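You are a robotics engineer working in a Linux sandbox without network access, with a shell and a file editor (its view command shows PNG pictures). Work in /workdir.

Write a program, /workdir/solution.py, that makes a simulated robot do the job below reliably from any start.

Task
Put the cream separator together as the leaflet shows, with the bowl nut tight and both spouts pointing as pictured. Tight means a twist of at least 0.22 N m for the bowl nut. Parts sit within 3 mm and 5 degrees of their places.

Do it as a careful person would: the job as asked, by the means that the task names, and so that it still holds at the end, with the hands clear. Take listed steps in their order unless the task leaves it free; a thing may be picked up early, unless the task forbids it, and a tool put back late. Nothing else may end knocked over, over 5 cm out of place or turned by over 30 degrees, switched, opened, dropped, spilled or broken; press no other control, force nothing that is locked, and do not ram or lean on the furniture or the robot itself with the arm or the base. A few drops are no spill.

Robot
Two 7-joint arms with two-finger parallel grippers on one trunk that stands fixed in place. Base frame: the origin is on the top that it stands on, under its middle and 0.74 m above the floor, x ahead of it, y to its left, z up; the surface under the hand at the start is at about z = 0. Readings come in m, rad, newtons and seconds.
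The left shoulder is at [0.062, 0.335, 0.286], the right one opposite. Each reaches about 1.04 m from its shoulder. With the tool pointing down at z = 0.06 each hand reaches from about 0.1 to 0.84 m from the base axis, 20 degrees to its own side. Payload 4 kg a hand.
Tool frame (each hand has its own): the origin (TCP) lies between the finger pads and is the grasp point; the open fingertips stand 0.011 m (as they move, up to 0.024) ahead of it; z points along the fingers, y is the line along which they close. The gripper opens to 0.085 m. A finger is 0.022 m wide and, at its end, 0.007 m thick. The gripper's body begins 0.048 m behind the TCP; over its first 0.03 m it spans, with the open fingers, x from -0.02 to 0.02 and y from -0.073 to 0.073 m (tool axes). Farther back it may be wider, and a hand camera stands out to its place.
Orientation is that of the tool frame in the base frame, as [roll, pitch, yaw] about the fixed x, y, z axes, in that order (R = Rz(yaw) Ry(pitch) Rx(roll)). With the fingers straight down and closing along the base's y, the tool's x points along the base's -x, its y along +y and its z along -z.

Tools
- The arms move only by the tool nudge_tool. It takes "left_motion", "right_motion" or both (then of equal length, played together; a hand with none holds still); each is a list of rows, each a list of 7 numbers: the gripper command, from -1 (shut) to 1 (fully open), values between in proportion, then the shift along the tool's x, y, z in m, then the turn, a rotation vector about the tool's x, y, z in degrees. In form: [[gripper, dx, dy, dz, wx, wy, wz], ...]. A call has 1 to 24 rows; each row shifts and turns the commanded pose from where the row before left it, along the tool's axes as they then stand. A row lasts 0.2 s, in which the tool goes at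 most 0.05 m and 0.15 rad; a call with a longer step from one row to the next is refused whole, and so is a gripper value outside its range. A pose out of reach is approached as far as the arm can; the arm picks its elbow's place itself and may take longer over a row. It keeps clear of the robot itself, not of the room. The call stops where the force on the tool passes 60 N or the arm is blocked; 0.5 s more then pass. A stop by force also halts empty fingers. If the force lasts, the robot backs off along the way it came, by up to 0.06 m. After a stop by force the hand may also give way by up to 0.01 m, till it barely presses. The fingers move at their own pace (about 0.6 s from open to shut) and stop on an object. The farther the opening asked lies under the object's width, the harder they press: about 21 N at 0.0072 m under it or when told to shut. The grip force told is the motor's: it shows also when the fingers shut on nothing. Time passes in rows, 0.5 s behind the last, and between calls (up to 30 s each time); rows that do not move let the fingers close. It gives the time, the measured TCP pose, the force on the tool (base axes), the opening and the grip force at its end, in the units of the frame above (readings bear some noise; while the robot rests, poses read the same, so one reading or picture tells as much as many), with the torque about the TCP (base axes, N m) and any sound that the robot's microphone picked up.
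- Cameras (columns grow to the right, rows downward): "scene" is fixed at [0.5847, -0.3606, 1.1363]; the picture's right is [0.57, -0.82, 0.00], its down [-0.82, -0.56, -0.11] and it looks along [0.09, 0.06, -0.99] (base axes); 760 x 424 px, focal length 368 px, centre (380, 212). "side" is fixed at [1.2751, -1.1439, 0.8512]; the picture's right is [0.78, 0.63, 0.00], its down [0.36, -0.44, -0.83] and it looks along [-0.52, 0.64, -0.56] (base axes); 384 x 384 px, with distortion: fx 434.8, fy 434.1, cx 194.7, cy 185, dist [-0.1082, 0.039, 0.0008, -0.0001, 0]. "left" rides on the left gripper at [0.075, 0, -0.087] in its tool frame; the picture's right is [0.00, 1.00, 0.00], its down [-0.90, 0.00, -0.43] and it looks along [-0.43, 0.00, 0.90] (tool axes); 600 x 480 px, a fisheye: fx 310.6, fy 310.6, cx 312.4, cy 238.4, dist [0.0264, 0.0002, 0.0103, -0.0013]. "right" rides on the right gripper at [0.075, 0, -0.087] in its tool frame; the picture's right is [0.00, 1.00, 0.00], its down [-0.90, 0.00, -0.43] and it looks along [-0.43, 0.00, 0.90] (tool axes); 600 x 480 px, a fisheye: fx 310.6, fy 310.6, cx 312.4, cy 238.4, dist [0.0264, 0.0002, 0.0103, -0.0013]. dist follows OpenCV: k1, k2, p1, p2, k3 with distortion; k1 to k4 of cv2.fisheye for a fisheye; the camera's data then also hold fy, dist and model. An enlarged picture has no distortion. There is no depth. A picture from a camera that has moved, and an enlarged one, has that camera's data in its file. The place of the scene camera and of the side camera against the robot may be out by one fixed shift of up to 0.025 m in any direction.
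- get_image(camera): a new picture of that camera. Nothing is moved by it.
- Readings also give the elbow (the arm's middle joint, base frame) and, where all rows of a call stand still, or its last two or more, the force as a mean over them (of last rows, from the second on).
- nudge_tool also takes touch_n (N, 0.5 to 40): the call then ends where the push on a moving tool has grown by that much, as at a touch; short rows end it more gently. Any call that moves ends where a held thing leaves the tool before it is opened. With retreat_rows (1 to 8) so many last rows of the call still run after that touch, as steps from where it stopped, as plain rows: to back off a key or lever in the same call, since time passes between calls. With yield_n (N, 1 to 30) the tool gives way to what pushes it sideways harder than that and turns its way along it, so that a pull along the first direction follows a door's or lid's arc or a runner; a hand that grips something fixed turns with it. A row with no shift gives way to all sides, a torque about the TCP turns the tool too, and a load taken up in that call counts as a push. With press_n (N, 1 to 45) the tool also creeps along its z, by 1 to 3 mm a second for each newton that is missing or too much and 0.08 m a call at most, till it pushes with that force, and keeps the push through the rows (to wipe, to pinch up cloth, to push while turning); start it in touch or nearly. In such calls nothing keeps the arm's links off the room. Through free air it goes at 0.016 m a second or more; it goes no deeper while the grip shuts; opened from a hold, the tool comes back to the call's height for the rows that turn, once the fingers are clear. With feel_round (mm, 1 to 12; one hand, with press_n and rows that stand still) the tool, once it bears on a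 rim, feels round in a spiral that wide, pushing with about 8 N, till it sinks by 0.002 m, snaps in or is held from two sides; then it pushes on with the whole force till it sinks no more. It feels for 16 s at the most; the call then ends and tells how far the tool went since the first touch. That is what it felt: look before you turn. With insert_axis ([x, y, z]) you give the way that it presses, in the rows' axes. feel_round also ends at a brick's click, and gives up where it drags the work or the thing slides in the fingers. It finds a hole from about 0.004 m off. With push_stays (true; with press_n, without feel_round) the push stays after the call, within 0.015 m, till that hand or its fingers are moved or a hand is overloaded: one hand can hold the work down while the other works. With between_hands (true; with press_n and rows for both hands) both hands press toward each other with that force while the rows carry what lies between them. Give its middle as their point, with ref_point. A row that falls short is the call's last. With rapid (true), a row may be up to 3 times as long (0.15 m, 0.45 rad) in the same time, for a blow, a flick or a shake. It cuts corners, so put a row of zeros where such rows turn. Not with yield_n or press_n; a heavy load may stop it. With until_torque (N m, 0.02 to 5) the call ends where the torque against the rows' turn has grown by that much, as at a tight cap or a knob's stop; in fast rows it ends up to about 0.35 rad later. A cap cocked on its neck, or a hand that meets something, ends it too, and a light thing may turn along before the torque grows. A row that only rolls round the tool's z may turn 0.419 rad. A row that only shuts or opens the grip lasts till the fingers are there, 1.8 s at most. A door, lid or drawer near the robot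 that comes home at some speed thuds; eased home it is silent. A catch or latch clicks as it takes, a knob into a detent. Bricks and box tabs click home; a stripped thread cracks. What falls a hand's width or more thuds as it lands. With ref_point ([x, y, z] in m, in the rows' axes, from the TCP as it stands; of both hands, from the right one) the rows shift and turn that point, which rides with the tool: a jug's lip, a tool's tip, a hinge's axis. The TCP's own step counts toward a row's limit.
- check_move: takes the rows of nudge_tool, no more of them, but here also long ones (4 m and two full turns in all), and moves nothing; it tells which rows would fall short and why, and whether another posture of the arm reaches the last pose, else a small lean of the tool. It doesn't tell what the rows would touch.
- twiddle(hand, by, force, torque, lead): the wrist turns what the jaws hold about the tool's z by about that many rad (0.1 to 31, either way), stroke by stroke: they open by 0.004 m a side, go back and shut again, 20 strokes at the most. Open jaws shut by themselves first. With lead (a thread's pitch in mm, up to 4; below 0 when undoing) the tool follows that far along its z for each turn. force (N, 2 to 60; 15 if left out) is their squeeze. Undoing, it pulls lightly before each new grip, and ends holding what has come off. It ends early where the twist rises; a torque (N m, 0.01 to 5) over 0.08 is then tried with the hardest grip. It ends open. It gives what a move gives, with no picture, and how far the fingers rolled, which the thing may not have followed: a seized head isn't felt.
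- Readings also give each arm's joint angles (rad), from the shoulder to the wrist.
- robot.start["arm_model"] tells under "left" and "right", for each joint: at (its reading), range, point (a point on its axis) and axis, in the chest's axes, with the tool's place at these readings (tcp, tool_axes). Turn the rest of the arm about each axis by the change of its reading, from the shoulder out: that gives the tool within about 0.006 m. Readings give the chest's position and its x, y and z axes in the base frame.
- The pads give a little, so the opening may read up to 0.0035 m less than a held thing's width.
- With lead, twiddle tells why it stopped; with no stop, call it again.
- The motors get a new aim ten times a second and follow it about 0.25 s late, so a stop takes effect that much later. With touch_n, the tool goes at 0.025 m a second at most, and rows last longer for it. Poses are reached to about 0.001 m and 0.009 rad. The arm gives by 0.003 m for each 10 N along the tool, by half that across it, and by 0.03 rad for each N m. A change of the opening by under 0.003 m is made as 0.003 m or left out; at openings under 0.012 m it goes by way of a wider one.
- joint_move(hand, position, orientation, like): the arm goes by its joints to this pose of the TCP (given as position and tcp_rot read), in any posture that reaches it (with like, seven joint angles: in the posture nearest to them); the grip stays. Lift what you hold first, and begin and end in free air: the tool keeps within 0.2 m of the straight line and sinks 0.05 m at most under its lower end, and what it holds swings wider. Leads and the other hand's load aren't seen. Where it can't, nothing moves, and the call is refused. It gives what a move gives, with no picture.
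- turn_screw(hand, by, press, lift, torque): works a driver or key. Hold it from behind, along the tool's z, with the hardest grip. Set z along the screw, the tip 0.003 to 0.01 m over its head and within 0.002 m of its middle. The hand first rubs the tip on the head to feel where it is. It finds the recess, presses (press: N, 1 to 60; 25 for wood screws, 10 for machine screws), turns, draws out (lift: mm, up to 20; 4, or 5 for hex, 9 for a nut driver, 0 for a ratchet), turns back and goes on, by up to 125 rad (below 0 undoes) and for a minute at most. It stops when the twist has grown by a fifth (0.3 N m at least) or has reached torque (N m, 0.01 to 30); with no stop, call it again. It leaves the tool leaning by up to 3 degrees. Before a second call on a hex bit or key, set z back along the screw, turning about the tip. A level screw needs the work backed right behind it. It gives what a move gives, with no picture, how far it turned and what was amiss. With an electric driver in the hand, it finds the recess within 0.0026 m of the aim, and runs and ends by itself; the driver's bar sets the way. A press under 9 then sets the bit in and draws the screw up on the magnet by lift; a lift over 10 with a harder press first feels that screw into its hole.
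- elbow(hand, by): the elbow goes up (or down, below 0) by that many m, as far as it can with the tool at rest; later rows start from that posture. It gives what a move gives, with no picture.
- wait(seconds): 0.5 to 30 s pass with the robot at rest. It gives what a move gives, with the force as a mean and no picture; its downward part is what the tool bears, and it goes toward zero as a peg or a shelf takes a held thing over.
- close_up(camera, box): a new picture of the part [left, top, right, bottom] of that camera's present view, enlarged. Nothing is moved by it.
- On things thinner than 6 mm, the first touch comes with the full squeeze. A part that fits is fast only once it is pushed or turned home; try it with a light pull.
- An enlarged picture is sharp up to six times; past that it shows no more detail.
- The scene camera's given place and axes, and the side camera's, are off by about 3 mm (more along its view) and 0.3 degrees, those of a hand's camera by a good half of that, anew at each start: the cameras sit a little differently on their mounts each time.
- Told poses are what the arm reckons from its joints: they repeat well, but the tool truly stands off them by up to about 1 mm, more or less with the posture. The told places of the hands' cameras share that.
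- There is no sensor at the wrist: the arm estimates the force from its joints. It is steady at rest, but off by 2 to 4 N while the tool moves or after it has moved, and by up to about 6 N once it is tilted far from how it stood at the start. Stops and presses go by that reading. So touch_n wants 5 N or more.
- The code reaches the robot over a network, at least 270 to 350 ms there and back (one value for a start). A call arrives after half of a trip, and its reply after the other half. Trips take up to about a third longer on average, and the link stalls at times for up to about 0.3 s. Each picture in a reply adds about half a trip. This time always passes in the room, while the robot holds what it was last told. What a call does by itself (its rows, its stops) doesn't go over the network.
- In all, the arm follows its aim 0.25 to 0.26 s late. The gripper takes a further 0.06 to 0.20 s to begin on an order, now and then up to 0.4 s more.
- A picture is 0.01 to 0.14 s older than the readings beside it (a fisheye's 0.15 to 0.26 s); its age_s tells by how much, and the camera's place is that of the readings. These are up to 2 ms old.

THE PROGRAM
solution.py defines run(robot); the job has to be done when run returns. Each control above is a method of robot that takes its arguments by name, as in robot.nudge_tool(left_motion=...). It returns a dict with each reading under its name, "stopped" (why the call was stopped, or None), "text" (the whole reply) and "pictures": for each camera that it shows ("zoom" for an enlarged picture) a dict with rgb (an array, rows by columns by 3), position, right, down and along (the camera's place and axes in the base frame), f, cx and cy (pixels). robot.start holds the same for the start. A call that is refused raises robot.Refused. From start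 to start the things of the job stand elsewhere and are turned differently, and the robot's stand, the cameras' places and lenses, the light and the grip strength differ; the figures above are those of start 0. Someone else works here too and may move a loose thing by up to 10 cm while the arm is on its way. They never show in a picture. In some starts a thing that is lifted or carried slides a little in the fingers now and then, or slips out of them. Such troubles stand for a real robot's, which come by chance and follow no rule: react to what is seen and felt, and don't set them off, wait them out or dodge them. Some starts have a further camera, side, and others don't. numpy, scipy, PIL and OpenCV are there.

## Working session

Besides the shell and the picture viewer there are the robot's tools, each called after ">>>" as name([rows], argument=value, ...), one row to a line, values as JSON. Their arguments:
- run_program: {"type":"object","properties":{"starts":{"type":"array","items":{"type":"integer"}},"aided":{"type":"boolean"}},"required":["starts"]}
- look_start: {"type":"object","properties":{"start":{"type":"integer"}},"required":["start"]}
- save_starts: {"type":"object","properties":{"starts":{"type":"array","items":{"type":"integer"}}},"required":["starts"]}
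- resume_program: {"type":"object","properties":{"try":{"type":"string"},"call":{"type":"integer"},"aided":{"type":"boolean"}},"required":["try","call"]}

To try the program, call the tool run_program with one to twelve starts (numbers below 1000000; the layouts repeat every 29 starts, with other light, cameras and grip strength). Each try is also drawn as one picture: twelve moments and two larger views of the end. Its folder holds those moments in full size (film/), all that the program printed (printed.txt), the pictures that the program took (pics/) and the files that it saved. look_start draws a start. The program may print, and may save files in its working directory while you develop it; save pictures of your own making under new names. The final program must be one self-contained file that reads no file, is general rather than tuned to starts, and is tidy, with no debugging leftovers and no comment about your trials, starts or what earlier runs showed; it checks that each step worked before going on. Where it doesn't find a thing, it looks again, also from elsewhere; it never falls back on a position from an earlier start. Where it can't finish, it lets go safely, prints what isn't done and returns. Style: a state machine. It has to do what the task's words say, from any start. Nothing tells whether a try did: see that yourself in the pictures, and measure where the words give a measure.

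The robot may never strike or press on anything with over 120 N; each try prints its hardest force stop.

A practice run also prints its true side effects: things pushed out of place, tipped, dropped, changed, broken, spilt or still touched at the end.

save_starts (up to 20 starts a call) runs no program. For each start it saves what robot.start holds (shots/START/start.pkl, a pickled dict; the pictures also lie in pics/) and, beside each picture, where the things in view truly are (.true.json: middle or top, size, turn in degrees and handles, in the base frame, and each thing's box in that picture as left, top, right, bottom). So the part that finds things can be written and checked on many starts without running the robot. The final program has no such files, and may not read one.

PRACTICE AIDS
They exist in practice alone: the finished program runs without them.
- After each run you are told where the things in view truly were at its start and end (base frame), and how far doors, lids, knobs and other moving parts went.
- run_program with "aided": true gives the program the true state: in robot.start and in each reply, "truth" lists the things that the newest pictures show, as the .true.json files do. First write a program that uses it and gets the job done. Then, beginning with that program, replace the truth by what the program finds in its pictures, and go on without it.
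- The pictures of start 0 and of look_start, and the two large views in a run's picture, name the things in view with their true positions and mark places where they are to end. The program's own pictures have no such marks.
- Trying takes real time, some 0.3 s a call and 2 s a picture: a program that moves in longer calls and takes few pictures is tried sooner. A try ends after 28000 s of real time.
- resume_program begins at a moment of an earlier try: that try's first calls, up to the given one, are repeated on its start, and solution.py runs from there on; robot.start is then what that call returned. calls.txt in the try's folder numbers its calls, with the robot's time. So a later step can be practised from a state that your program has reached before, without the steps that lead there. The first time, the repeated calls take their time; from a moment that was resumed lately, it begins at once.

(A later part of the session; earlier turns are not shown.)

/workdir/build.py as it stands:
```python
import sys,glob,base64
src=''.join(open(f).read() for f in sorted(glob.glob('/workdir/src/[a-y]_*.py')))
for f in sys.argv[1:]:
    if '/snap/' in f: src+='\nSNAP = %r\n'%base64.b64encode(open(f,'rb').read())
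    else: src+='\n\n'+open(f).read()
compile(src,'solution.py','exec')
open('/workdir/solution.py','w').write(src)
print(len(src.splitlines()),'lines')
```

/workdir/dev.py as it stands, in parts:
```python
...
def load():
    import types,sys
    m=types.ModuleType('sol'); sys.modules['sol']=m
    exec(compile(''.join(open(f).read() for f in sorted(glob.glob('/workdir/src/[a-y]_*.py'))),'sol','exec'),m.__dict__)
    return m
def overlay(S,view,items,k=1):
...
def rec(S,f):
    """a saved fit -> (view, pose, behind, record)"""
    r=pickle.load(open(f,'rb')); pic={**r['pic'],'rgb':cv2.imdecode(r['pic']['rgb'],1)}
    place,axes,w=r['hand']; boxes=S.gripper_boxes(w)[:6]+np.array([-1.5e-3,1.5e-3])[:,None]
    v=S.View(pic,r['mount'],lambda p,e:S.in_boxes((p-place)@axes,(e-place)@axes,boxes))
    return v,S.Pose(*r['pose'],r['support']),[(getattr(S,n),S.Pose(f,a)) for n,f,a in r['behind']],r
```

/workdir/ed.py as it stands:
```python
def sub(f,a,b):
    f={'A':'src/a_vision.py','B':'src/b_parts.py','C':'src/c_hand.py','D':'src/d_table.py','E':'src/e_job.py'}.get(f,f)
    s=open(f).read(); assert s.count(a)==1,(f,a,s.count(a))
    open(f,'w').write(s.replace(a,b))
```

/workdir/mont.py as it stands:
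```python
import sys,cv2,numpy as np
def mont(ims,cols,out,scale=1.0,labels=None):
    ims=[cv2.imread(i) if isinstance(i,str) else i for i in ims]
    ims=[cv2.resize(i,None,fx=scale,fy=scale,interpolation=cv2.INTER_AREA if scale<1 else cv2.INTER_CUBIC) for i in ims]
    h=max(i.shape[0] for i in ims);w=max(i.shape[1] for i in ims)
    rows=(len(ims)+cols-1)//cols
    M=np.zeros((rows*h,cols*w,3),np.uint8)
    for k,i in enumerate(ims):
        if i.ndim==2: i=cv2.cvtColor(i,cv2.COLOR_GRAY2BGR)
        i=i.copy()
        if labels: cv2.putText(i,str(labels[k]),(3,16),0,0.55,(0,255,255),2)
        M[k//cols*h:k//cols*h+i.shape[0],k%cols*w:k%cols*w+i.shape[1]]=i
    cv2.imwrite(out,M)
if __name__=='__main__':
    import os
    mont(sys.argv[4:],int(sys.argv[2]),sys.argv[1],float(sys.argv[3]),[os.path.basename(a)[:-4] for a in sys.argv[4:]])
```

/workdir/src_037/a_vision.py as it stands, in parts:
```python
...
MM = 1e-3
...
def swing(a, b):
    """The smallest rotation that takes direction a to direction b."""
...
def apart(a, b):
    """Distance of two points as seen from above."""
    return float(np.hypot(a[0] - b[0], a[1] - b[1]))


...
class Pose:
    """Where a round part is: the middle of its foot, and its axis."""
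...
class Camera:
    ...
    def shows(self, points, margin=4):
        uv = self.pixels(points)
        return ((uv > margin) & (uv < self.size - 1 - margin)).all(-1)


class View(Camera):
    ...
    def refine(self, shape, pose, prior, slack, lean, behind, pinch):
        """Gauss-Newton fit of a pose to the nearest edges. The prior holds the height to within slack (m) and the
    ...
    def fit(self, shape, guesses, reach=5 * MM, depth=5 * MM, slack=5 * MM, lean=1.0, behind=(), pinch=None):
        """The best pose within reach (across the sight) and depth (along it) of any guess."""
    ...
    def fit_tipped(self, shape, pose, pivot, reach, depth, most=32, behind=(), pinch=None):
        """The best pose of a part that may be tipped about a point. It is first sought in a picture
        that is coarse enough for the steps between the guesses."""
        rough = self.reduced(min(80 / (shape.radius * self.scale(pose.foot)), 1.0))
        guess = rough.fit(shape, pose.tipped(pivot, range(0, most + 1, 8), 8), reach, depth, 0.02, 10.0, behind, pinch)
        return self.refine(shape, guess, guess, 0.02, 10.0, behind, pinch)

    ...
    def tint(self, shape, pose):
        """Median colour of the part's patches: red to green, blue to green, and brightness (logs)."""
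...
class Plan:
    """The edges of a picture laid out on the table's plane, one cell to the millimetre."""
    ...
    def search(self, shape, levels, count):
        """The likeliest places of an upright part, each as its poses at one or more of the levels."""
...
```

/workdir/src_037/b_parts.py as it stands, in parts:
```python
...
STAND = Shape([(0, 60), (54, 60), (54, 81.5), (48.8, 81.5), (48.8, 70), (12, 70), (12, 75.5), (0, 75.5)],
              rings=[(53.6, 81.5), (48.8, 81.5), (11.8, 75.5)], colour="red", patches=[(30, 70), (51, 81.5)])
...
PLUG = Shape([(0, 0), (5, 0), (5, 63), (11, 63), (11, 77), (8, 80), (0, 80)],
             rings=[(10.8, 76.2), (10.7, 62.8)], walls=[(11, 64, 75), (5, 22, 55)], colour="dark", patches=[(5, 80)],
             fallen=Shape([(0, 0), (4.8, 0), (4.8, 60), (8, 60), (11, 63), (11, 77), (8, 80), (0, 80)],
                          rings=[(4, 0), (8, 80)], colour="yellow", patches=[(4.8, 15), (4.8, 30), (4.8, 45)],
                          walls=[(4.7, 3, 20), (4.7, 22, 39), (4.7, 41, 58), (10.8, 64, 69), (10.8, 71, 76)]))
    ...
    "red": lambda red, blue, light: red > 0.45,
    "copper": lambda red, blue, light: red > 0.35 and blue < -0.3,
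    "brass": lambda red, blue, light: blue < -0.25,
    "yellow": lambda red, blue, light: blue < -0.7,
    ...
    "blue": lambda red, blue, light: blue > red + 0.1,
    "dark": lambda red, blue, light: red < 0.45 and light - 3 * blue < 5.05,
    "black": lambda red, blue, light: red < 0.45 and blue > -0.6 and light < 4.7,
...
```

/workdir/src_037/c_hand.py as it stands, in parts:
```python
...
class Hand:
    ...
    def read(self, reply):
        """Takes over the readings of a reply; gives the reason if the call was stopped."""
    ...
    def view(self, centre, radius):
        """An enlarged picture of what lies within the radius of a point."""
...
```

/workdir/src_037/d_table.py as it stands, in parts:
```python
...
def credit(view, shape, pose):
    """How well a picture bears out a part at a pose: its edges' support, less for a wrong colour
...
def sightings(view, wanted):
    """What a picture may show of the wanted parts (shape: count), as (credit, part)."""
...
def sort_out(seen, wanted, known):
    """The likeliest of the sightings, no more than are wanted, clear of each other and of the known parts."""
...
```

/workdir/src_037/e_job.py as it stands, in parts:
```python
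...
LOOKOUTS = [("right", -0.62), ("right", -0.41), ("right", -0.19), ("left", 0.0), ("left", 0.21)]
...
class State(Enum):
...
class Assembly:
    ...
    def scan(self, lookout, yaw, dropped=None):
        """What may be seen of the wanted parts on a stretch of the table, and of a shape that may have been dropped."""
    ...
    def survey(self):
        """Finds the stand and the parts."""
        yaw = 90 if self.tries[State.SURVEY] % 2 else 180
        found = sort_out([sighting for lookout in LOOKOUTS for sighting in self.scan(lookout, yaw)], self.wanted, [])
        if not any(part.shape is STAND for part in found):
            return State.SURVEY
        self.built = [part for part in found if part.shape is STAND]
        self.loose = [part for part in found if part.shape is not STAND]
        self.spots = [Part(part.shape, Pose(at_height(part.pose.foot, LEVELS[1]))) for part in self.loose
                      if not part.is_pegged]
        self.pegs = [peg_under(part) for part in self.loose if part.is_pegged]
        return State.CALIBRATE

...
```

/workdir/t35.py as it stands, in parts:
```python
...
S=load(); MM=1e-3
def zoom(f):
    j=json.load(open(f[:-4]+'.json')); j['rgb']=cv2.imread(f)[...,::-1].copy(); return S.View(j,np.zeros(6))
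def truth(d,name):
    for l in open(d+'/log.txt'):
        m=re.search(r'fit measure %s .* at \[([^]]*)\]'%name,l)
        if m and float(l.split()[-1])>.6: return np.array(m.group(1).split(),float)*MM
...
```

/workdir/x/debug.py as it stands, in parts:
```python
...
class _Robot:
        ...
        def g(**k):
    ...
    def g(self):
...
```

View /workdir/v/m.png

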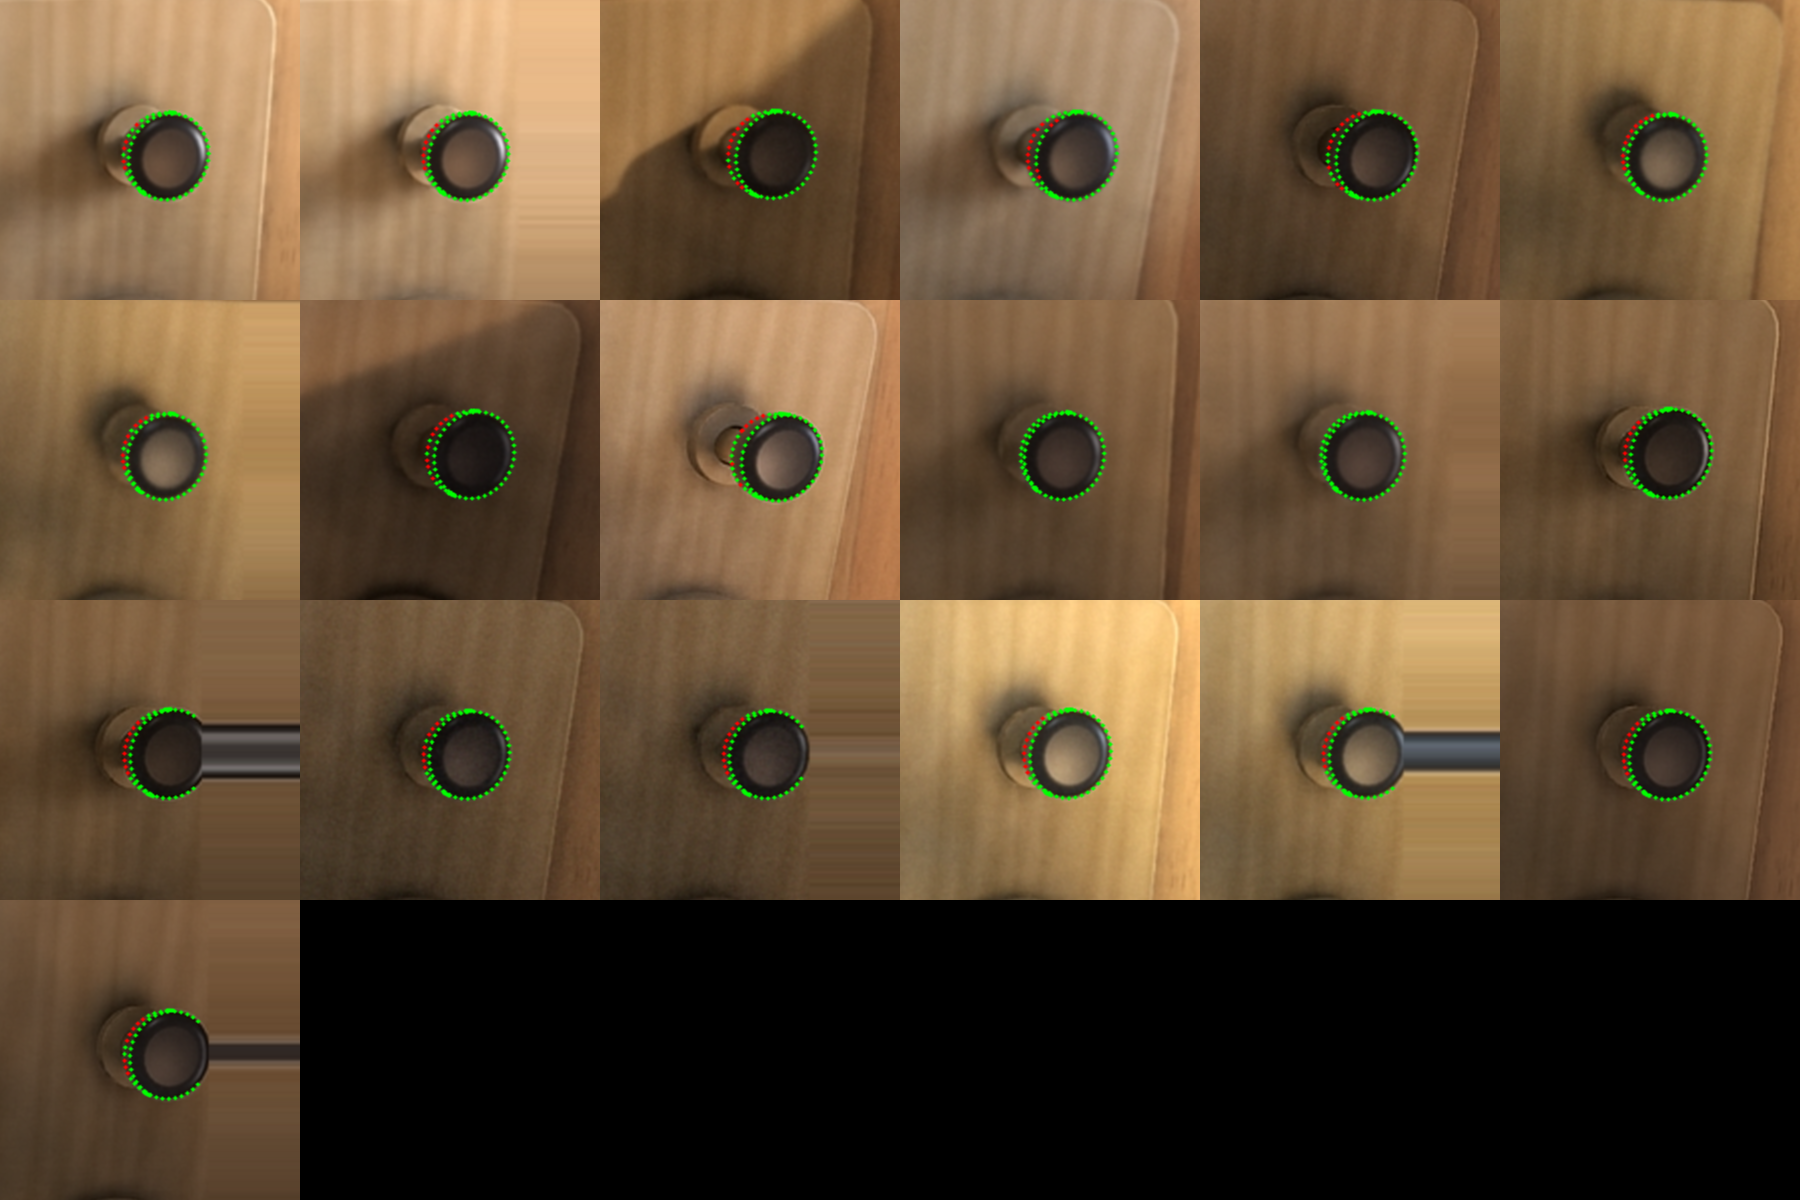

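```bash
cd /workdir && cat > t37.py <<'EOF'
from t35 import *
T,F=pickle.load(open('v/plug.pkl','rb'))
for k in ('top','shoulder'):
    a,b=np.array(T[k]),np.array(F[k])
    f=lambda a:a[:,2]-3*a[:,1]
    print(k,'true max %.2f'%f(a).max(),[(th,int(((f(b)<th)&(b[:,0]<.45)).sum()),int(((f(b)<th)&(b[:,0]<.45)&(b[:,3]>.65)).sum())) for th in (4.6,4.8,4.9,5.05)])
b=np.array(F['shoulder']); print(np.round(b[(f(b)<5.05)&(b[:,3]>.62)],2))
S.PLUG.patches=np.array([(9.8,78.2)])*MM
for who in('measure_17','verify_17','measure_held_17'):
    r=[]
    for f_ in glob.glob('runs/03[17]_start*/ov/*_%s.pkl'%who):
        v,p,bb,rr=rec(S,f_)
        if rr['shape']=='PLUG' and p.support>.55 and not p.fallen:
            c=v.tint(S.PLUG,p)
            if c is not None: r.append(c[2]-3*c[1])
    print(who,len(r),np.round(np.percentile(r,[0,50,90,100]),2))
d='runs/037_start63'; t=truth(d,'PLUG')
for f_ in sorted(glob.glob(d+'/pics/*_zoom.png'))[-30:-4]:
    v=zoom(f_)
    if v.shows(t+[0,0,.08],10):
        places=S.Plan(v).search(S.PLUG,S.LEVELS,30); print(f_[-12:],[i for i,g in enumerate(places) if S.apart(g[0].foot,t)<.012],[(round(m,2),np.round((q.pose.foot-t)*1e3)) for m,q in S.sightings(v,{S.PLUG:1})])
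EOF
python3 t37.py; python3 t35.py NUT runs/037_start58 runs/037_start63 runs/037_start53;  python3 t35.py COPPER runs/037_start58 runs/037_start63
```

```text
top true max 5.44 [(4.6, 11, 0), (4.8, 15, 1), (4.9, 16, 1), (5.05, 26, 3)]
shoulder true max 4.40 [(4.6, 2, 0), (4.8, 15, 2), (4.9, 26, 6), (5.05, 52, 12)]
[[   0.19   -0.16    4.23    0.66  581.17 -645.13    0.05]
 [   0.22   -0.14    4.21    0.65  577.75 -644.57   22.52]
 [   0.16   -0.19    4.23    0.63  583.42 -642.15   -0.01]
 [   0.16   -0.19    4.32    0.65  583.26 -642.24    0.07]
 [   0.14   -0.12    4.59    0.62  572.84 -645.98   22.28]
 [   0.14   -0.12    4.53    0.65  573.   -645.93   22.31]
 [   0.09   -0.08    4.38    0.67  585.07 -643.41   -0.06]
 [   0.18   -0.19    4.48    0.62  563.8  -640.2    22.38]
 [   0.25   -0.25    4.06    0.66  566.64 -639.46   -0.22]
 [   0.15   -0.13    4.61    0.64  572.29 -648.01   22.4 ]
 [   0.21   -0.21    4.17    0.69  561.93 -641.54   22.34]
 [   0.18   -0.17    4.32    0.66  561.55 -646.12   -0.34]
 [   0.18   -0.18    4.36    0.65  561.71 -646.09   -0.33]
 [   0.07   -0.09    4.62    0.62  586.32 -642.96   -0.05]
 [   0.18   -0.1     4.67    0.72  569.29 -582.36   22.36]
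 [   0.17   -0.11    4.08    0.65  567.4  -648.6    22.35]
 [   0.2    -0.14    4.11    0.65  569.66 -648.56   -0.2 ]
 [   0.18   -0.1     4.63    0.73  569.22 -582.24   22.41]
 [   0.18   -0.05    4.9     0.85  550.42 -191.38   22.76]
 [   0.18   -0.05    4.86    0.79  550.38 -191.44   22.79]
 [   0.17   -0.17    4.2     0.64  574.28 -647.27   22.51]
 [   0.14   -0.1     4.42    0.63  575.01 -647.5    22.46]]
measure_17 24 [3.42 3.85 4.17 4.22]
verify_17 23 [3.26 3.57 3.75 3.86]
measure_held_17 25 [3.14 3.4  3.51 3.74]
446_zoom.png [0] [(0.81, array([ -1.,   1., -10.]))]
447_zoom.png [0] [(0.81, array([ -1.,   1., -10.]))]
468_zoom.png [0] [(0.78, array([ -3.,   1., -10.]))]
469_zoom.png [0] [(0.84, array([ -3.,   1., -10.]))]
471_zoom.png [0] [(0.8, array([ 0.,  1., -1.]))]
037_start58/pics/010_zoom.png sup 0.60 cred 0.60 [ 0.41 -1.22  4.09] rank [0] [(0.71, array([  1.,   3., -10.])), (0.52, array([ -2., -75., -10.]))]
037_start58/pics/011_zoom.png sup 0.63 cred 0.63 [ 0.41 -1.26  3.97] rank [0] [(0.71, array([  1.,   3., -10.])), (0.51, array([ -98., -152.,   13.])), (0.52, array([ -2., -75., -10.]))]
037_start58/pics/015_zoom.png sup 0.59 cred 0.59 [ 0.43 -1.15  4.6 ] rank [0] [(0.59, array([ 1.,  0., -0.]))]
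037_start58/pics/016_zoom.png sup 0.63 cred 0.63 [ 0.44 -1.17  4.54] rank [0] [(0.63, array([ 1.,  0., -0.]))]
037_start63/pics/011_zoom.png sup 0.62 cred 0.62 [ 0.33 -1.23  4.61] rank [1] [(0.62, array([ 0.,  0., -0.])), (0.58, array([  3., -74., -10.]))]
037_start63/pics/012_zoom.png sup 0.64 cred 0.64 [ 0.32 -1.24  4.57] rank [1] [(0.64, array([ 0., -0., -0.])), (0.51, array([  3., -74., -10.])), (0.51, array([ -87., -157.,   13.]))]
037_start63/pics/016_zoom.png sup 0.78 cred 0.78 [ 0.05 -0.66  5.52] rank [0] [(0.78, array([-0.,  2., -1.]))]
037_start63/pics/017_zoom.png sup 0.78 cred 0.78 [ 0.07 -0.65  5.5 ] rank [0] [(0.78, array([-0.,  2., -0.]))]
037_start53/pics/012_zoom.png sup 0.67 cred 0.67 [ 0.44 -1.29  4.47] rank [0] [(0.67, array([ 1., -0., -0.])), (0.51, array([  5., -74., -10.]))]
037_start53/pics/013_zoom.png sup 0.64 cred 0.64 [ 0.44 -1.29  4.48] rank [1] [(0.5, array([  5., -74., -10.])), (0.66, array([  1.,   3., -10.]))]
037_start53/pics/017_zoom.png sup 0.80 cred 0.80 [ 0.33 -0.91  5.23] rank [0] [(0.81, array([ 1.,  0., -0.]))]
037_start53/pics/018_zoom.png sup 0.81 cred 0.81 [ 0.25 -0.91  5.31] rank [0] [(0.81, array([0., 0., 0.]))]
037_start58/pics/010_zoom.png sup 0.74 cred 0.74 [ 0.75 -0.63  3.69] rank [1] [(0.5, array([-90., -73., -23.])), (0.74, array([ 1., -0., -0.]))]
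037_start58/pics/011_zoom.png sup 0.74 cred 0.74 [ 0.76 -0.64  3.58] rank [0] [(0.74, array([ 1., -0., -0.]))]
037_start63/pics/011_zoom.png sup 0.93 cred 0.93 [ 0.68 -0.66  4.11] rank [1] [(0.93, array([ 0.,  1., -1.]))]
037_start63/pics/012_zoom.png sup 0.90 cred 0.90 [ 0.67 -0.66  4.07] rank [0] [(0.9, array([ 0.,  1., -1.]))]
```

```bash
cd /workdir && cat > t38.py <<'EOF'
from t35 import *
import os
R={}
for f_ in glob.glob('runs/03[017]_start*/ov/*_measure_[29].pkl')+glob.glob('runs/03[017]_start*/ov/*_measure_11.pkl')+glob.glob('runs/03[017]_start*/ov/*_verify_[29].pkl')+glob.glob('runs/03[017]_start*/ov/*_verify_11.pkl'):
    v,p,bb,rr=rec(S,f_)
    if p.support>.6:
        c=v.tint(getattr(S,rr['shape']),p)
        if c is not None: R.setdefault(rr['shape'],[]).append(c)
for d in glob.glob('runs/03[17]_start*'):
    vs=[zoom(f) for f in sorted(glob.glob(d+'/pics/*_zoom.png'))[:6]]
    for n in ('NUT','COPPER','DISTRIBUTOR'):
        t=truth(d,n); sh=getattr(S,n)
        for v in vs:
            if t is not None and v.shows(t,40):
                p=v.fit(sh,[S.Pose(t)],reach=3*MM,depth=0,slack=1.5*MM); c=v.tint(sh,p)
                if p.support>.5 and c is not None: R[n].append(c)
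for n,a in R.items():
    a=np.array(a); print(n,len(a),'red',np.percentile(a[:,0],[0,2,50,98,100]),'blue',np.percentile(a[:,1],[0,2,50,98,100]),'red+.7blue',np.percentile(a[:,0]+.7*a[:,1],[0,2,50,98,100]))
ims=[]
for d in sorted(glob.glob('runs/037_start*')):
    t=[np.array(re.search(r'at \[([^]]*)\]',l).group(1).split(),float)*MM for l in open(d+'/log.txt') if 'fit calibrate STAND' in l][-1]
    for f in sorted(glob.glob(d+'/pics/*_zoom.png'))[:10]:
        v=zoom(f)
        if v.shows(t+[0,0,.08],30) and v.focus[0]<900:
            p=v.fit(S.STAND,[S.Pose(t)],reach=3*MM,depth=0,slack=1.5*MM)
            got=[round(m,2) for m,q in S.sightings(v,{S.STAND:1})]
            print(f[5:],'sup %.2f cred %.2f'%(p.support,S.credit(v,S.STAND,p)),v.tint(S.STAND,p),got)
            if '58' in d: ims.append(overlay(S,v,[(S.STAND,p)],1))
mont(ims,3,'v/m.png',1)
EOF
python3 t38.py
```

```text
COPPER 99 red [0.56 0.59 0.71 0.79 0.81] blue [-0.79 -0.75 -0.62 -0.46 -0.43] red+.7blue [0.21 0.21 0.27 0.33 0.34]
DISTRIBUTOR 124 red [0.23 0.27 0.44 0.54 0.57] blue [-1.53 -1.49 -1.31 -0.93 -0.91] red+.7blue [-0.58 -0.56 -0.46 -0.34 -0.33]
NUT 139 red [0.05 0.22 0.39 0.47 0.49] blue [-1.44 -1.37 -1.21 -0.78 -0.65] red+.7blue [-0.59 -0.55 -0.46 -0.32 -0.31]
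037_start53/pics/017_zoom.png sup 0.80 cred 0.80 [ 0.83 -0.27  4.3 ] [0.8]
037_start53/pics/018_zoom.png sup 0.82 cred 0.82 [ 0.82 -0.26  4.39] [0.82]
037_start54/pics/015_zoom.png sup 0.79 cred 0.79 [ 0.84 -0.21  4.03] [0.79]
037_start54/pics/016_zoom.png sup 0.78 cred 0.78 [ 0.83 -0.21  4.06] [0.77]
037_start55/pics/015_zoom.png sup 0.64 cred 0.64 [ 0.75 -0.18  4.32] [0.63]
037_start55/pics/016_zoom.png sup 0.62 cred 0.62 [ 0.74 -0.18  4.38] [0.62]
037_start56/pics/015_zoom.png sup 0.79 cred 0.79 [ 0.82 -0.15  4.15] [0.8]
037_start56/pics/016_zoom.png sup 0.78 cred 0.78 [ 0.83 -0.16  4.03] [0.78]
037_start57/pics/016_zoom.png sup 0.77 cred 0.77 [ 0.65 -0.23  4.52] [0.79]
037_start57/pics/017_zoom.png sup 0.77 cred 0.77 [ 0.64 -0.23  4.53] [0.77]
037_start58/pics/015_zoom.png sup 0.81 cred 0.81 [ 0.95 -0.07  3.97] [0.82]
037_start58/pics/016_zoom.png sup 0.83 cred 0.83 [ 0.96 -0.07  3.9 ] [0.83]
037_start59/pics/016_zoom.png sup 0.67 cred 0.67 [ 0.69 -0.16  4.49] [0.68]
037_start59/pics/017_zoom.png sup 0.69 cred 0.69 [ 0.71 -0.16  4.36] [0.69]
037_start60/pics/017_zoom.png sup 0.68 cred 0.68 [ 0.85 -0.14  4.2 ] [0.66]
037_start60/pics/018_zoom.png sup 0.65 cred 0.65 [ 0.86 -0.14  4.13] [0.67]
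037_start61/pics/015_zoom.png sup 0.77 cred 0.77 [ 0.93 -0.21  3.83] [0.77]
037_start61/pics/016_zoom.png sup 0.78 cred 0.78 [ 0.92 -0.21  3.76] [0.78]
037_start62/pics/016_zoom.png sup 0.75 cred 0.75 [ 0.76 -0.13  3.84] [0.77]
037_start62/pics/017_zoom.png sup 0.79 cred 0.79 [ 0.78 -0.14  3.84] [0.74]
037_start63/pics/016_zoom.png sup 0.79 cred 0.79 [ 0.65 -0.26  4.71] [0.79]
037_start63/pics/017_zoom.png sup 0.80 cred 0.80 [ 0.65 -0.26  4.66] [0.8]
037_start64/pics/017_zoom.png sup 0.78 cred 0.78 [ 0.84 -0.14  3.91] [0.77]
037_start64/pics/018_zoom.png sup 0.79 cred 0.79 [ 0.82 -0.14  4.01] [0.79]
```

```bash
cd /workdir && cat > e7.py <<'EOF'
from ed import sub
sub('B','colour="dark", patches=[(5, 80)],','colour="dark",\n             patches=[(9.8, 78.2)],')
sub('B','light - 3 * blue < 5.05','light - 3 * blue < 4.7')
sub('B','"copper": lambda red, blue, light: red > 0.35 and blue < -0.3,','"copper": lambda red, blue, light: red > max(0.35, -0.7 * blue) and blue < -0.3,')
sub('B','"brass": lambda red, blue, light: blue < -0.25,','"brass": lambda red, blue, light: red < -0.7 * blue and blue < -0.25,')
sub('E','''        found = sort_out([sighting for lookout in LOOKOUTS for sighting in self.scan(lookout, yaw)], self.wanted, [])
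        if not any(part.shape is STAND for part in found):
            return State.SURVEY
        self.built = [part for part in found if part.shape is STAND]
        self.loose = [part for part in found if part.shape is not STAND]
''','''        seen = [sighting for lookout in LOOKOUTS for sighting in self.scan(lookout, yaw)]
        self.built = sort_out(seen, Counter([STAND]), [])
        if not self.built:
            return State.SURVEY
        self.loose = sort_out(seen, self.wanted, self.built)
''')
EOF
python3 e7.py; cat > t39.py <<'EOF'
import glob,re
for f in sorted(glob.glob('runs/0[23][0-9]_start*/log.txt')):
    L=open(f).read().split('\n')
    for i in range(len(L)-4):
        if all('fit measure_held' in l for l in L[i:i+3]):
            g=[re.search(r'held (\w+) d \[([^]]*)\].* tilt (\S+) (\S+)',l).groups() for l in L[i:i+3]]
            s=[float(x[3]) for x in g]
            old=0 if max(s[1:])<=s[0]+.12 else 1 if s[1]>=s[2] else 2
            new=2 if s[2]>max(s[:2])+.12 else 1 if s[1]>s[0]+.12 else 0
            if old or new: print(f[5:-8],g[0][0],s,'slid',g[1][1].split(),g[1][2],'tip',g[2][1].split(),g[2][2],'old',old,'new',new,'|',' '.join(re.sub(r't=\d+|\[\d+\]','',l)[:60] for l in L[i+3:i+9] if '->' in l or 'INTERR' in l)[:110])
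EOF
python3 t39.py | cut -c1-260
```

```text
031_start41 TANK [0.23, 0.75, 0.74] slid ['2.4', '-2.7', '-17.4'] 1.4 tip ['2.4', '-2.8', '-17.3'] 1.4 old 1 new 1 |  align(16) -> INSERT   insert(16) -> RELEASE  [-0.2 -0.1 -0.9] w 3.9  release(16) -> VERIFY  [ 9 24  4 77 -3 7
032_start3 TANK [0.43, 0.86, 0.86] slid ['-0.7', '-1.', '-9.6'] 0.2 tip ['-0.7', '-1.', '-9.6'] 0.2 old 1 new 1 |  align(16) -> INSERT   insert(16) -> RELEASE  [-0.1  0.3 -0.8] w 3.9  release(16) -> VERIFY  [ 8 27  0 73 -1 8
036_start5 DISC [0.62, 0.86, 0.87] slid ['3.1', '1.1', '-10.6'] 0.3 tip ['-1.6', '21.8', '15.8'] 10.7 old 2 new 1 |  align(3) -> SET_DOWN   set_down(3) INTERRUPTED out of reach [657.8 -54.1  71.9] w   recover(3) -> SET_DOWN   
037_start55 PLUG [0.59, 0.64, 0.72] slid ['-2.7', '-1.8', '2.5'] 3.6 tip ['-27.1', '1.', '17.'] 29.1 old 2 new 0 |  align(17) -> SET_DOWN   set_down(17) -> CHOOSE   choose(17) -> LOCATE 
037_start57 PLUG [0.4, 0.71, 0.71] slid ['-3.1', '0.1', '-16.6'] 0.4 tip ['-3.1', '0.1', '-16.7'] 0.3 old 1 new 1 |  align(17) -> INSERT   insert(17) -> RELEASE  [-0.3 -0.  -5.1] w 20.8  release(17) -> VERIFY  [ 18  26   4  69
037_start58 SKIM [0.61, 0.74, 0.72] slid ['1.3', '-0.2', '0.8'] 0.5 tip ['1.4', '-0.2', '0.9'] 0.5 old 1 new 1 |  align(12) -> INSERT   insert(12) -> RELEASE  [-0.9  0.3  1.7] w 4.9  release(12) -> VERIFY  [ 8 36 -5 75  2 6
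```

```bash
cd /workdir && cat > e8.py <<'EOF'
from ed import sub
sub('E','''        shifted = max(view.fit(shape, slides, reach=8 * MM, lean=5.0),
                      view.fit_tipped(shape, told, pinch, 15 * MM, 15 * MM), key=lambda pose: pose.support)
        return shifted if shifted.support > pose.support + 0.12 else pose
''','''        slid = view.fit(shape, slides, reach=8 * MM, lean=5.0)
        tipped = view.fit_tipped(shape, told, pinch, 15 * MM, 15 * MM)
        if tipped.support > max(pose.support, slid.support) + 0.12:
            return tipped
        return slid if slid.support > pose.support + 0.12 else pose
''')
EOF
python3 e8.py; python3 mont.py v/m.png 4 0.8 runs/037_start56/ov/065_measure_held_1.jpg runs/037_start56/ov/071_measure_1b.jpg runs/037_start56/ov/078_measure_held_1.jpg runs/037_start64/ov/07[0-9]_measure_held_1.jpg; sed -n '/^\[7[0-9]\]/,/^\[9[0-9]\]/p' runs/037_start64/log.txt | cut -c1-150 | head -24
```

```text
[70]   fit approach GASKET d [ 0.1 -0.1  0.1] at [ 681.6 -342.9   22.3] tilt 7.7 0.91
[70] approach(1) -> PICK t=240
[72] pick(1) -> CARRY t=244 w 4.4 [-46  62 -38  90 -31  35 112]
[74]   fit measure_guide STAND d [-1.   0.1  0.2] at [ 541.6 -188.4    0.8] tilt 0.5 0.91
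[74] carry(1) -> ALIGN t=248
[75]   fit measure_held GASKET d [-1.3 -3.7 -1.6] at [ 541.4 -192.6  176.3] tilt 27.2 0.43
[76] align(1) -> INSERT t=251
[77]   touch [ 518.9 -175.   149.5] [-0.5 -1.8  0.3]
[78] insert(1) -> CARRY t=257 [ 1.2  0.7 94.1] w 4.4
[80]   fit measure_guide STAND d [ 0.6  0.4 -0.2] at [ 542.2 -188.     0.6] tilt 0.5 0.74
[80] carry(1) -> ALIGN t=259
[81]   fit measure_held GASKET d [ 1.6  5.5 -1.8] at [ 543.4 -183.6  175.5] tilt 29.4 0.88
[82] align(1) -> INSERT t=262
[85] insert(1) -> RELEASE t=269 [-1.2 -0.1  7.2] w 4.4
[87] release(1) -> VERIFY t=273 [-49  41 -51 114 -41  33 111]
[89]   fit verify GASKET d [-0.1 -1.   0.5] at [ 542.1 -189.    83.5] tilt 1.7 0.78
[89] verify(1) -> CHOOSE t=276
[89] choose(2) -> LOCATE t=276
[91]   fit measure DISTRIBUTOR d [ 1.2 -2.5 -1.4] at [ 502.2 -490.9    9.4] tilt 0.4 0.92
```

View /workdir/v/m.png

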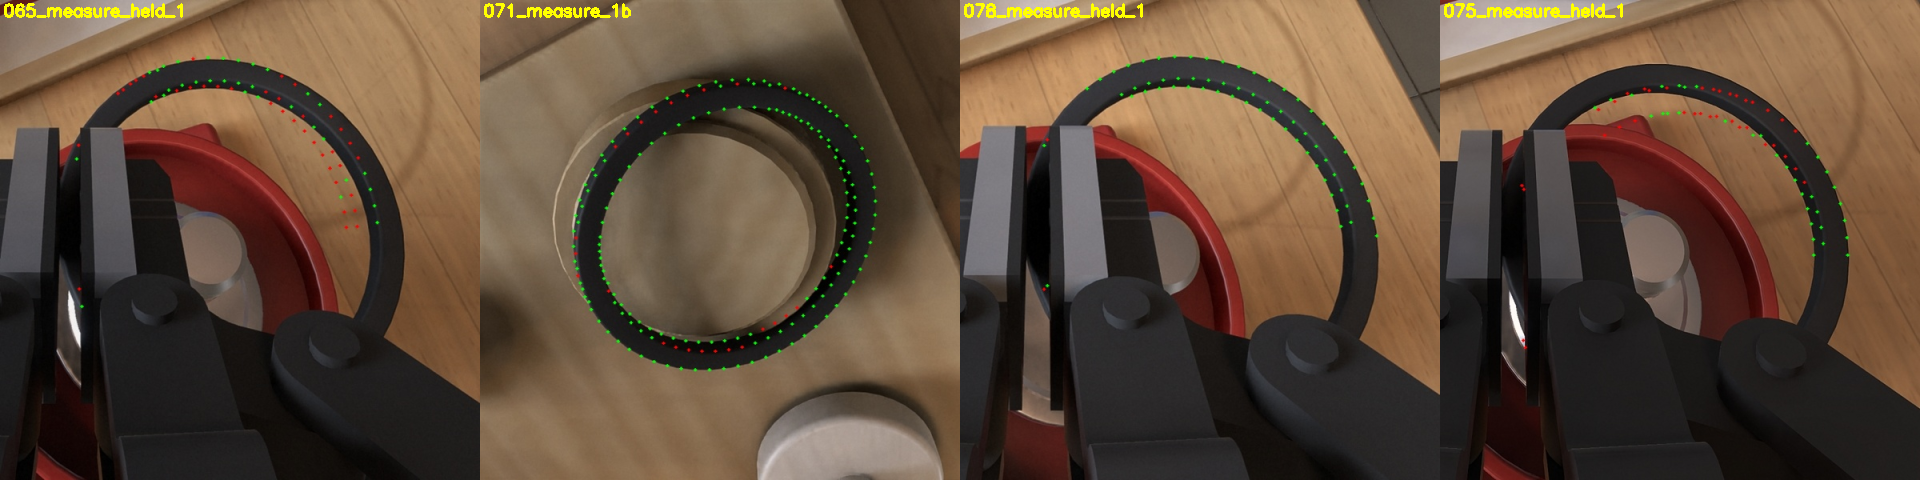

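```bash
cd /workdir && cat > t40.py <<'EOF'
from t35 import *
import time
ims=[]
fs=sorted(glob.glob('runs/03[0-7]_start*/ov/*_measure_held_1.pkl'))
for f in fs:
    v,p,b,r=rec(S,f)
    if p.support>.7: continue
    told=S.Pose(*r['guesses'][0]); pinch=r['kw']['pinch']; place,axes,w=r['hand']
    def rel(q):
        arm=S.swing(told.axis,q.axis)@(pinch-told.foot)
        return '%.2f foot %s axis %s pinchshift %s'%(q.support,np.round((q.foot-told.foot)@axes*1e3,1),np.round(np.degrees(np.cross(told.axis,q.axis)@axes),0),np.round((q.foot+arm-pinch)@axes*1e3,1))
    print(f[5:20],'was',rel(p))
    t=time.time()
    q=v.fit_tipped(S.GASKET,told,pinch,12*MM,12*MM,48); print('   free',rel(q),'%.1fs'%(time.time()-t))
    q2=v.fit_tipped(S.GASKET,told,pinch,12*MM,0,48,pinch=pinch); print('   pinch48',rel(q2))
    ims+= [overlay(S,v,[(S.GASKET,q)]),overlay(S,v,[(S.GASKET,q2)])]
print(len(fs))
mont(ims,6,'v/m.png',0.5)
EOF
python3 t40.py
```

```text
036_start5/ov/0 was 0.57 foot [ 0.7 -0.   0.1] axis [-1. -2.  0.] pinchshift [ 0.7 -0.   0.3]
   free 0.68 foot [0.5 0.1 1.1] axis [-6.  3. -3.] pinchshift [-0.8  0.6  4.1] 2.0s
   pinch48 0.54 foot [ 0.7 -0.   0.1] axis [-1. -2.  0.] pinchshift [ 0.7 -0.   0.3]
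036_start5/ov/0 was 0.65 foot [-0.3  0.   0.5] axis [ 0. -9.  2.] pinchshift [ 0.2 -0.   0.1]
   free 0.64 foot [-0.5  0.1  1.6] axis [-6.  5. -4.] pinchshift [-2.1  0.7  4.9] 2.0s
   pinch48 0.63 foot [-0.4  0.   0.5] axis [ 1. -8.  2.] pinchshift [ 0.2 -0.   0.1]
037_start56/ov/ was 0.34 foot [-1.6 -1.1  3.6] axis [4. 8. 7.] pinchshift [0.9 0.  0.8]
   free 0.67 foot [ 1.6 -4.1 -4.5] axis [-24.  18. -24.] pinchshift [-10.2  -2.1   8.7] 1.9s
   pinch48 0.31 foot [-1.7 -1.1  3.6] axis [4. 9. 7.] pinchshift [0.8 0.  0.7]
037_start64/ov/ was 0.43 foot [-3.7 -0.  -2. ] axis [-3. 25.  1.] pinchshift [-4.8 -0.1 -2.1]
   free 0.69 foot [ 1.7 -3.8 -4.9] axis [-24.  15. -25.] pinchshift [-10.7  -1.4   8.4] 1.9s
   pinch48 0.91 foot [0.7 0.1 0.5] axis [-0. -2. -1.] pinchshift [0.6 0.  0.7]
40
```

```bash
cd /workdir && cat > t41.py <<'EOF'
from t35 import *
import time
ims=[]
fs=sorted(glob.glob('runs/03[0-7]_start*/ov/*_measure_held_1.pkl')+glob.glob('runs/02[78]_start*/ov/*_measure_held_1.pkl'))
for f in fs:
    v,p,b,r=rec(S,f)
    told=S.Pose(*r['guesses'][0]); pinch=r['kw'].get('pinch'); place,axes,w=r['hand']
    if pinch is None: continue
    def rel(q):
        arm=S.swing(told.axis,q.axis)@(pinch-told.foot)
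        return '%.2f f%s a%s'%(q.support,np.round((q.foot-told.foot)@axes*1e3,1),np.round(np.degrees(np.cross(told.axis,q.axis)@axes),0))
    t=time.time()
    a=v.fit(S.GASKET,[told],2*MM,0,.02,10.,pinch=pinch); t1=time.time()
    c=max((v.refine(S.GASKET,g,g,.02,10.,(),pinch) for g in told.tipped(pinch,range(0,33,8),8)),key=lambda q:q.support); t2=time.time()
    if p.support<.75 or c.support>p.support+.05 or a.support>p.support+.03: 
        print(f[5:20],'was',rel(p),'| told',rel(a),'| all',rel(c),'%.1f %.1f'%(t1-t,t2-t1)); ims.append(overlay(S,v,[(S.GASKET,c)]))
print(len(fs))
mont(ims,6,'v/m.png',0.5)
EOF
python3 t41.py
```

```text
036_start5/ov/0 was 0.71 f[ 3.4  0.6 -7.8] a[-15.  26. -11.] | told 0.22 f[-0.   0.3 -2.2] a[-2.  4. -2.] | all 0.73 f[ 5.2  0.8 -7.1] a[-10.  -3. -13.] 0.0 0.8
036_start5/ov/0 was 0.57 f[ 0.7 -0.   0.1] a[-1. -2.  0.] | told 0.54 f[ 0.7 -0.   0.2] a[-0. -1.  0.] | all 0.61 f[ 0.6 -0.   0.1] a[-1. -6.  1.] 0.0 0.8
036_start5/ov/0 was 0.65 f[-0.3  0.   0.5] a[ 0. -9.  2.] | told 0.63 f[-0.4  0.   0.5] a[ 1. -8.  2.] | all 0.64 f[-0.3  0.   0.5] a[  0. -10.   2.] 0.0 0.8
037_start56/ov/ was 0.34 f[-1.6 -1.1  3.6] a[4. 8. 7.] | told 0.93 f[ 0.8 -0.1  1.3] a[ 0. -2.  0.] | all 0.91 f[ 0.8 -0.1  1.3] a[ 0. -2.  0.] 0.0 0.8
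037_start64/ov/ was 0.43 f[-3.7 -0.  -2. ] a[-3. 25.  1.] | told 0.91 f[0.7 0.  0.6] a[-0. -2. -1.] | all 0.91 f[0.8 0.  0.6] a[-0. -2. -1.] 0.0 1.2
40
```

```bash
cd /workdir && grep -n "key=lambda pose: pose.support" src/*.py && cat > e9.py <<'EOF'
from ed import sub
sub('E','''            return view.fit_tipped(shape, told, pinch, 5 * MM, 0, pinch=pinch)
''','''            return likeliest([view.fit(shape, [told], 2 * MM, 0, slack=0.02, lean=10.0, pinch=pinch),
                              view.fit_tipped(shape, told, pinch, 5 * MM, 0, pinch=pinch)])
''')
sub('A','''class Shape:
''','''def likeliest(poses):
    return max(poses, key=lambda pose: pose.support)


class Shape:
''')
sub('A','''        poses = [self.refine(shape, pose, guess, slack, lean, behind, pinch) for _, pose, guess in tried[:3]]
        return max(poses, key=lambda pose: pose.support)
''','''        return likeliest(self.refine(shape, pose, guess, slack, lean, behind, pinch) for _, pose, guess in tried[:3])
''')
sub('E','pose = max(pose, tipped, key=lambda pose: pose.support)','pose = likeliest([pose, tipped])')
sub('E','part.pose = max(found, key=lambda pose: pose.support)','part.pose = likeliest(found)')
EOF
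python3 e9.py; python3 build.py; grep -n "key=lambda pose: pose.support" src/*.py; python3 - <<'EOF'
import glob,re,numpy as np
R={}
for f in glob.glob('runs/03[17]_start*/log.txt'):
    for l in open(f):
        m=re.search(r'fit (\w+) (\w+) d .* tilt (\S+) (\S+)',l)
        if m: R.setdefault((m.group(1),m.group(2)),[]).append(float(m.group(4)))
for k in sorted(R):
    a=np.sort(R[k]); 
    if a[0]<.62 and k[0]!='dropped_sightings': print(k,len(a),a[:6],'med',np.median(a))
EOF
```

```text
src/a_vision.py:338:        return max(poses, key=lambda pose: pose.support)
src/e_job.py:325:            pose = max(pose, tipped, key=lambda pose: pose.support)
src/e_job.py:687:        part.pose = max(found, key=lambda pose: pose.support)
1652 lines
src/a_vision.py:97:    return max(poses, key=lambda pose: pose.support)
('approach', 'CHAMBER') 23 [0.59 0.59 0.63 0.65 0.66 0.67] med 0.7
('approach', 'CREAM') 46 [0.06 0.12 0.6  0.65 0.72 0.72] med 0.785
('approach', 'FLOAT') 24 [0.61 0.62 0.65 0.67 0.68 0.69] med 0.71
('approach', 'GASKET') 48 [0.57 0.66 0.69 0.69 0.7  0.71] med 0.79
('approach', 'PLUG') 24 [0.6  0.61 0.62 0.63 0.63 0.64] med 0.705
('approach', 'SKIM') 24 [0.08 0.57 0.6  0.6  0.62 0.62] med 0.645
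('calibrate', 'STAND') 120 [0.54 0.56 0.57 0.59 0.6  0.6 ] med 0.73
('fallen_sightings', 'FLOAT') 25 [0.15 0.16 0.18 0.18 0.18 0.2 ] med 0.24
('fallen_sightings', 'GASKET') 50 [0.1  0.11 0.12 0.12 0.12 0.12] med 0.195
('measure', 'BOTTOM') 52 [0.05 0.08 0.7  0.7  0.7  0.72] med 0.79
('measure', 'CHAMBER') 55 [0.45 0.48 0.5  0.51 0.52 0.52] med 0.68
('measure', 'CREAM') 94 [0.09 0.11 0.12 0.16 0.48 0.48] med 0.77
('measure', 'DISC') 276 [0.58 0.65 0.69 0.71 0.72 0.74] med 0.9
('measure', 'GASKET') 136 [0.42 0.42 0.44 0.44 0.44 0.44] med 0.78
('measure', 'PLUG') 53 [0.24 0.27 0.63 0.64 0.66 0.67] med 0.8
('measure', 'SKIM') 63 [0.13 0.27 0.52 0.54 0.54 0.55] med 0.64
('measure_guide', 'CHAMBER') 46 [0.55 0.62 0.62 0.63 0.64 0.64] med 0.71
('measure_guide', 'SKIM') 23 [0.57 0.64 0.69 0.69 0.71 0.71] med 0.73
('measure_guide', 'STAND') 305 [0.44 0.47 0.49 0.5  0.5  0.5 ] med 0.71
('measure_held', 'FLOAT') 59 [0.34 0.36 0.36 0.37 0.38 0.39] med 0.53
('measure_held', 'GASKET') 26 [0.34 0.43 0.77 0.84 0.88 0.9 ] med 0.96
('measure_held', 'PLUG') 28 [0.4  0.59 0.62 0.63 0.63 0.64] med 0.69
('measure_held', 'SKIM') 53 [0.55 0.57 0.58 0.58 0.59 0.59] med 0.64
('measure_held', 'TANK') 25 [0.23 0.74 0.75 0.77 0.77 0.78] med 0.81
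('verify', 'GASKET') 59 [0.54 0.55 0.56 0.59 0.6  0.73] med 0.79
('verify', 'SKIM') 29 [0.35 0.59 0.63 0.63 0.63 0.64] med 0.66
```

```bash
cd /workdir && for d in runs/031_start* runs/037_start*; do echo "$d $(grep 'measure_held FLOAT' $d/log.txt | sed 's/.* d //; s/ at \[[^]]*\]//' | tr '\n' ';')"; done; grep -H "verify SKIM" runs/03[17]_start*/log.txt | awk '$NF<0.62' | cut -c1-140
```

```text
runs/031_start41 [-0.3 -0.8 -0.4] tilt 0.9 0.57;[-0.3 -0.7 -0.5] tilt 1.2 0.53;[ 6.9  1.2 -4.2] tilt 25.0 0.44;
runs/031_start42 [-0.3 -0.9 -0.6] tilt 0.8 0.63;
runs/031_start43 [0.  0.8 0.2] tilt 0.9 0.60;[0.  0.8 0.2] tilt 0.9 0.61;[  6.9   0.1 -10.1] tilt 14.8 0.47;
runs/031_start44 [-0.2 -0.6 -0.6] tilt 0.7 0.58;[  6.7  -1.8 -19. ] tilt 8.1 0.45;[ 7.3  0.1 -8.4] tilt 15.9 0.36;
runs/031_start45 [-0.  -0.4  0.5] tilt 0.3 0.59;[-0.3 -0.3  0.1] tilt 0.7 0.57;[ 9.5  0.8 -1.7] tilt 19.9 0.39;
runs/031_start46 [-0.   0.1 -0.6] tilt 1.4 0.61;[-0.1  0.3 -0.7] tilt 1.0 0.61;[-0.8  0.1 10.8] tilt 14.2 0.62;
runs/031_start47 
runs/031_start48 [-0.4 -0.  -0.8] tilt 0.9 0.56;[ 0.6 -0.2  0.3] tilt 5.2 0.45;[ 1.8 -0.2 -2.2] tilt 11.4 0.44;
runs/031_start49 [-0.6 -0.1 -1. ] tilt 1.1 0.61;[-0.5 -0.  -1. ] tilt 1.3 0.52;[-1.1 -0.3 10.6] tilt 13.4 0.49;
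runs/031_start50 [-0.3 -0.4 -0.7] tilt 0.8 0.62;[-0.2 -0.3 -0.6] tilt 0.9 0.58;[ 2.1  0.1 -1.8] tilt 11.6 0.52;
runs/031_start51 [-0.1  1.1 -0.4] tilt 0.9 0.62;[  9.8  -0.  -14. ] tilt 5.5 0.43;[ 9.4  0.9 -6.5] tilt 16.1 0.42;
runs/031_start52 [-0.4 -0.1 -0.9] tilt 1.0 0.61;[-0.3  0.1 -0.9] tilt 0.7 0.58;[ 13.9  -0.2 -11.6] tilt 25.4 0.42;
runs/037_start53 [ 0.2 -1.4 -0.4] tilt 1.0 0.56;[  9.3  -1.7 -14.5] tilt 4.4 0.38;[ 7.5 -0.6 -8.7] tilt 18.2 0.36;
runs/037_start54 [0.1 0.6 0.5] tilt 4.3 0.45;[  7.6  -2.1 -17.6] tilt 7.8 0.44;[ 10.2   0.3 -10.8] tilt 4.2 0.34;
runs/037_start55 [-0.9  0.2  0.6] tilt 0.9 0.66;
runs/037_start56 [ 0.1  0.1 -0.8] tilt 0.8 0.62;[  7.2   0.6 -19.1] tilt 1.9 0.39;[ 0.4  0.2 16.6] tilt 20.5 0.48;
runs/037_start57 [-0.5  0.1 -1.4] tilt 1.1 0.55;[-0.4  0.2 -1.3] tilt 1.2 0.61;[ 0.3  0.2 -5.4] tilt 10.8 0.39;
runs/037_start58 [ 0.3  0.9 -0.1] tilt 1.1 0.54;[  7.9   1.3 -17.4] tilt 7.2 0.37;[ 7.8 -0.6 -9.5] tilt 16.4 0.43;
runs/037_start59 [-0.3  0.2 -0.5] tilt 0.8 0.62;
runs/037_start60 [ 0.  -0.4 -0.4] tilt 0.9 0.63;
runs/037_start61 [0.  1.1 0.1] tilt 0.9 0.55;[0.7 1.2 1.6] tilt 4.2 0.44;[  8.1   0.9 -14. ] tilt 10.3 0.40;
runs/037_start62 [-0.   0.2 -0.7] tilt 0.3 0.53;[-0.   0.2 -0.9] tilt 0.7 0.61;[ 3.2  0.8 -3.4] tilt 17.3 0.45;
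runs/037_start63 [-0.3  0.2 -0.5] tilt 1.2 0.67;
runs/037_start64 [ 0.1  0.5 -0.7] tilt 0.7 0.51;[  6.5  -1.6 -19.2] tilt 7.5 0.41;[ 6.2 -0.4 -9.7] tilt 20.8 0.39;
runs/037_start57/log.txt:[319]   fit verify SKIM d [ 0.3 -0.1 -0.3] at [ 540.9 -190.    73.6] tilt 0.3 0.59
runs/037_start57/log.txt:[319]   fit verify SKIM d [-3.4 -5.9 -4.7] at [ 537.1 -195.8   73.2] tilt 13.3 0.35
```

```bash
cd /workdir && python3 mont.py v/m.png 4 0.8 runs/037_start54/ov/*measure_held_15.jpg runs/037_start64/ov/*measure_held_15.jpg 2>/dev/null; ls runs/037_start54/ov/*measure_held_15* runs/037_start64/ov/*measure_held_15*; python3 mont.py v/m.png 4 0.8 $(ls runs/037_start54/ov/*measure_held_15.jpg | head -1) $(ls runs/037_start64/ov/*measure_held_15.jpg | head -1) $(ls runs/037_start63/ov/*measure_held_15.jpg | head -1) $(ls runs/037_start55/ov/*measure_held_17.jpg | head -1)
```

```text
runs/037_start54/ov/364_measure_held_15.jpg
runs/037_start54/ov/364_measure_held_15.pkl
runs/037_start54/ov/365_measure_held_15.jpg
runs/037_start54/ov/365_measure_held_15.pkl
runs/037_start54/ov/365_measure_held_15b.jpg
runs/037_start54/ov/365_measure_held_15b.pkl
runs/037_start64/ov/386_measure_held_15.jpg
runs/037_start64/ov/386_measure_held_15.pkl
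runs/037_start64/ov/387_measure_held_15.jpg
runs/037_start64/ov/387_measure_held_15.pkl
runs/037_start64/ov/387_measure_held_15b.jpg
runs/037_start64/ov/387_measure_held_15b.pkl
```

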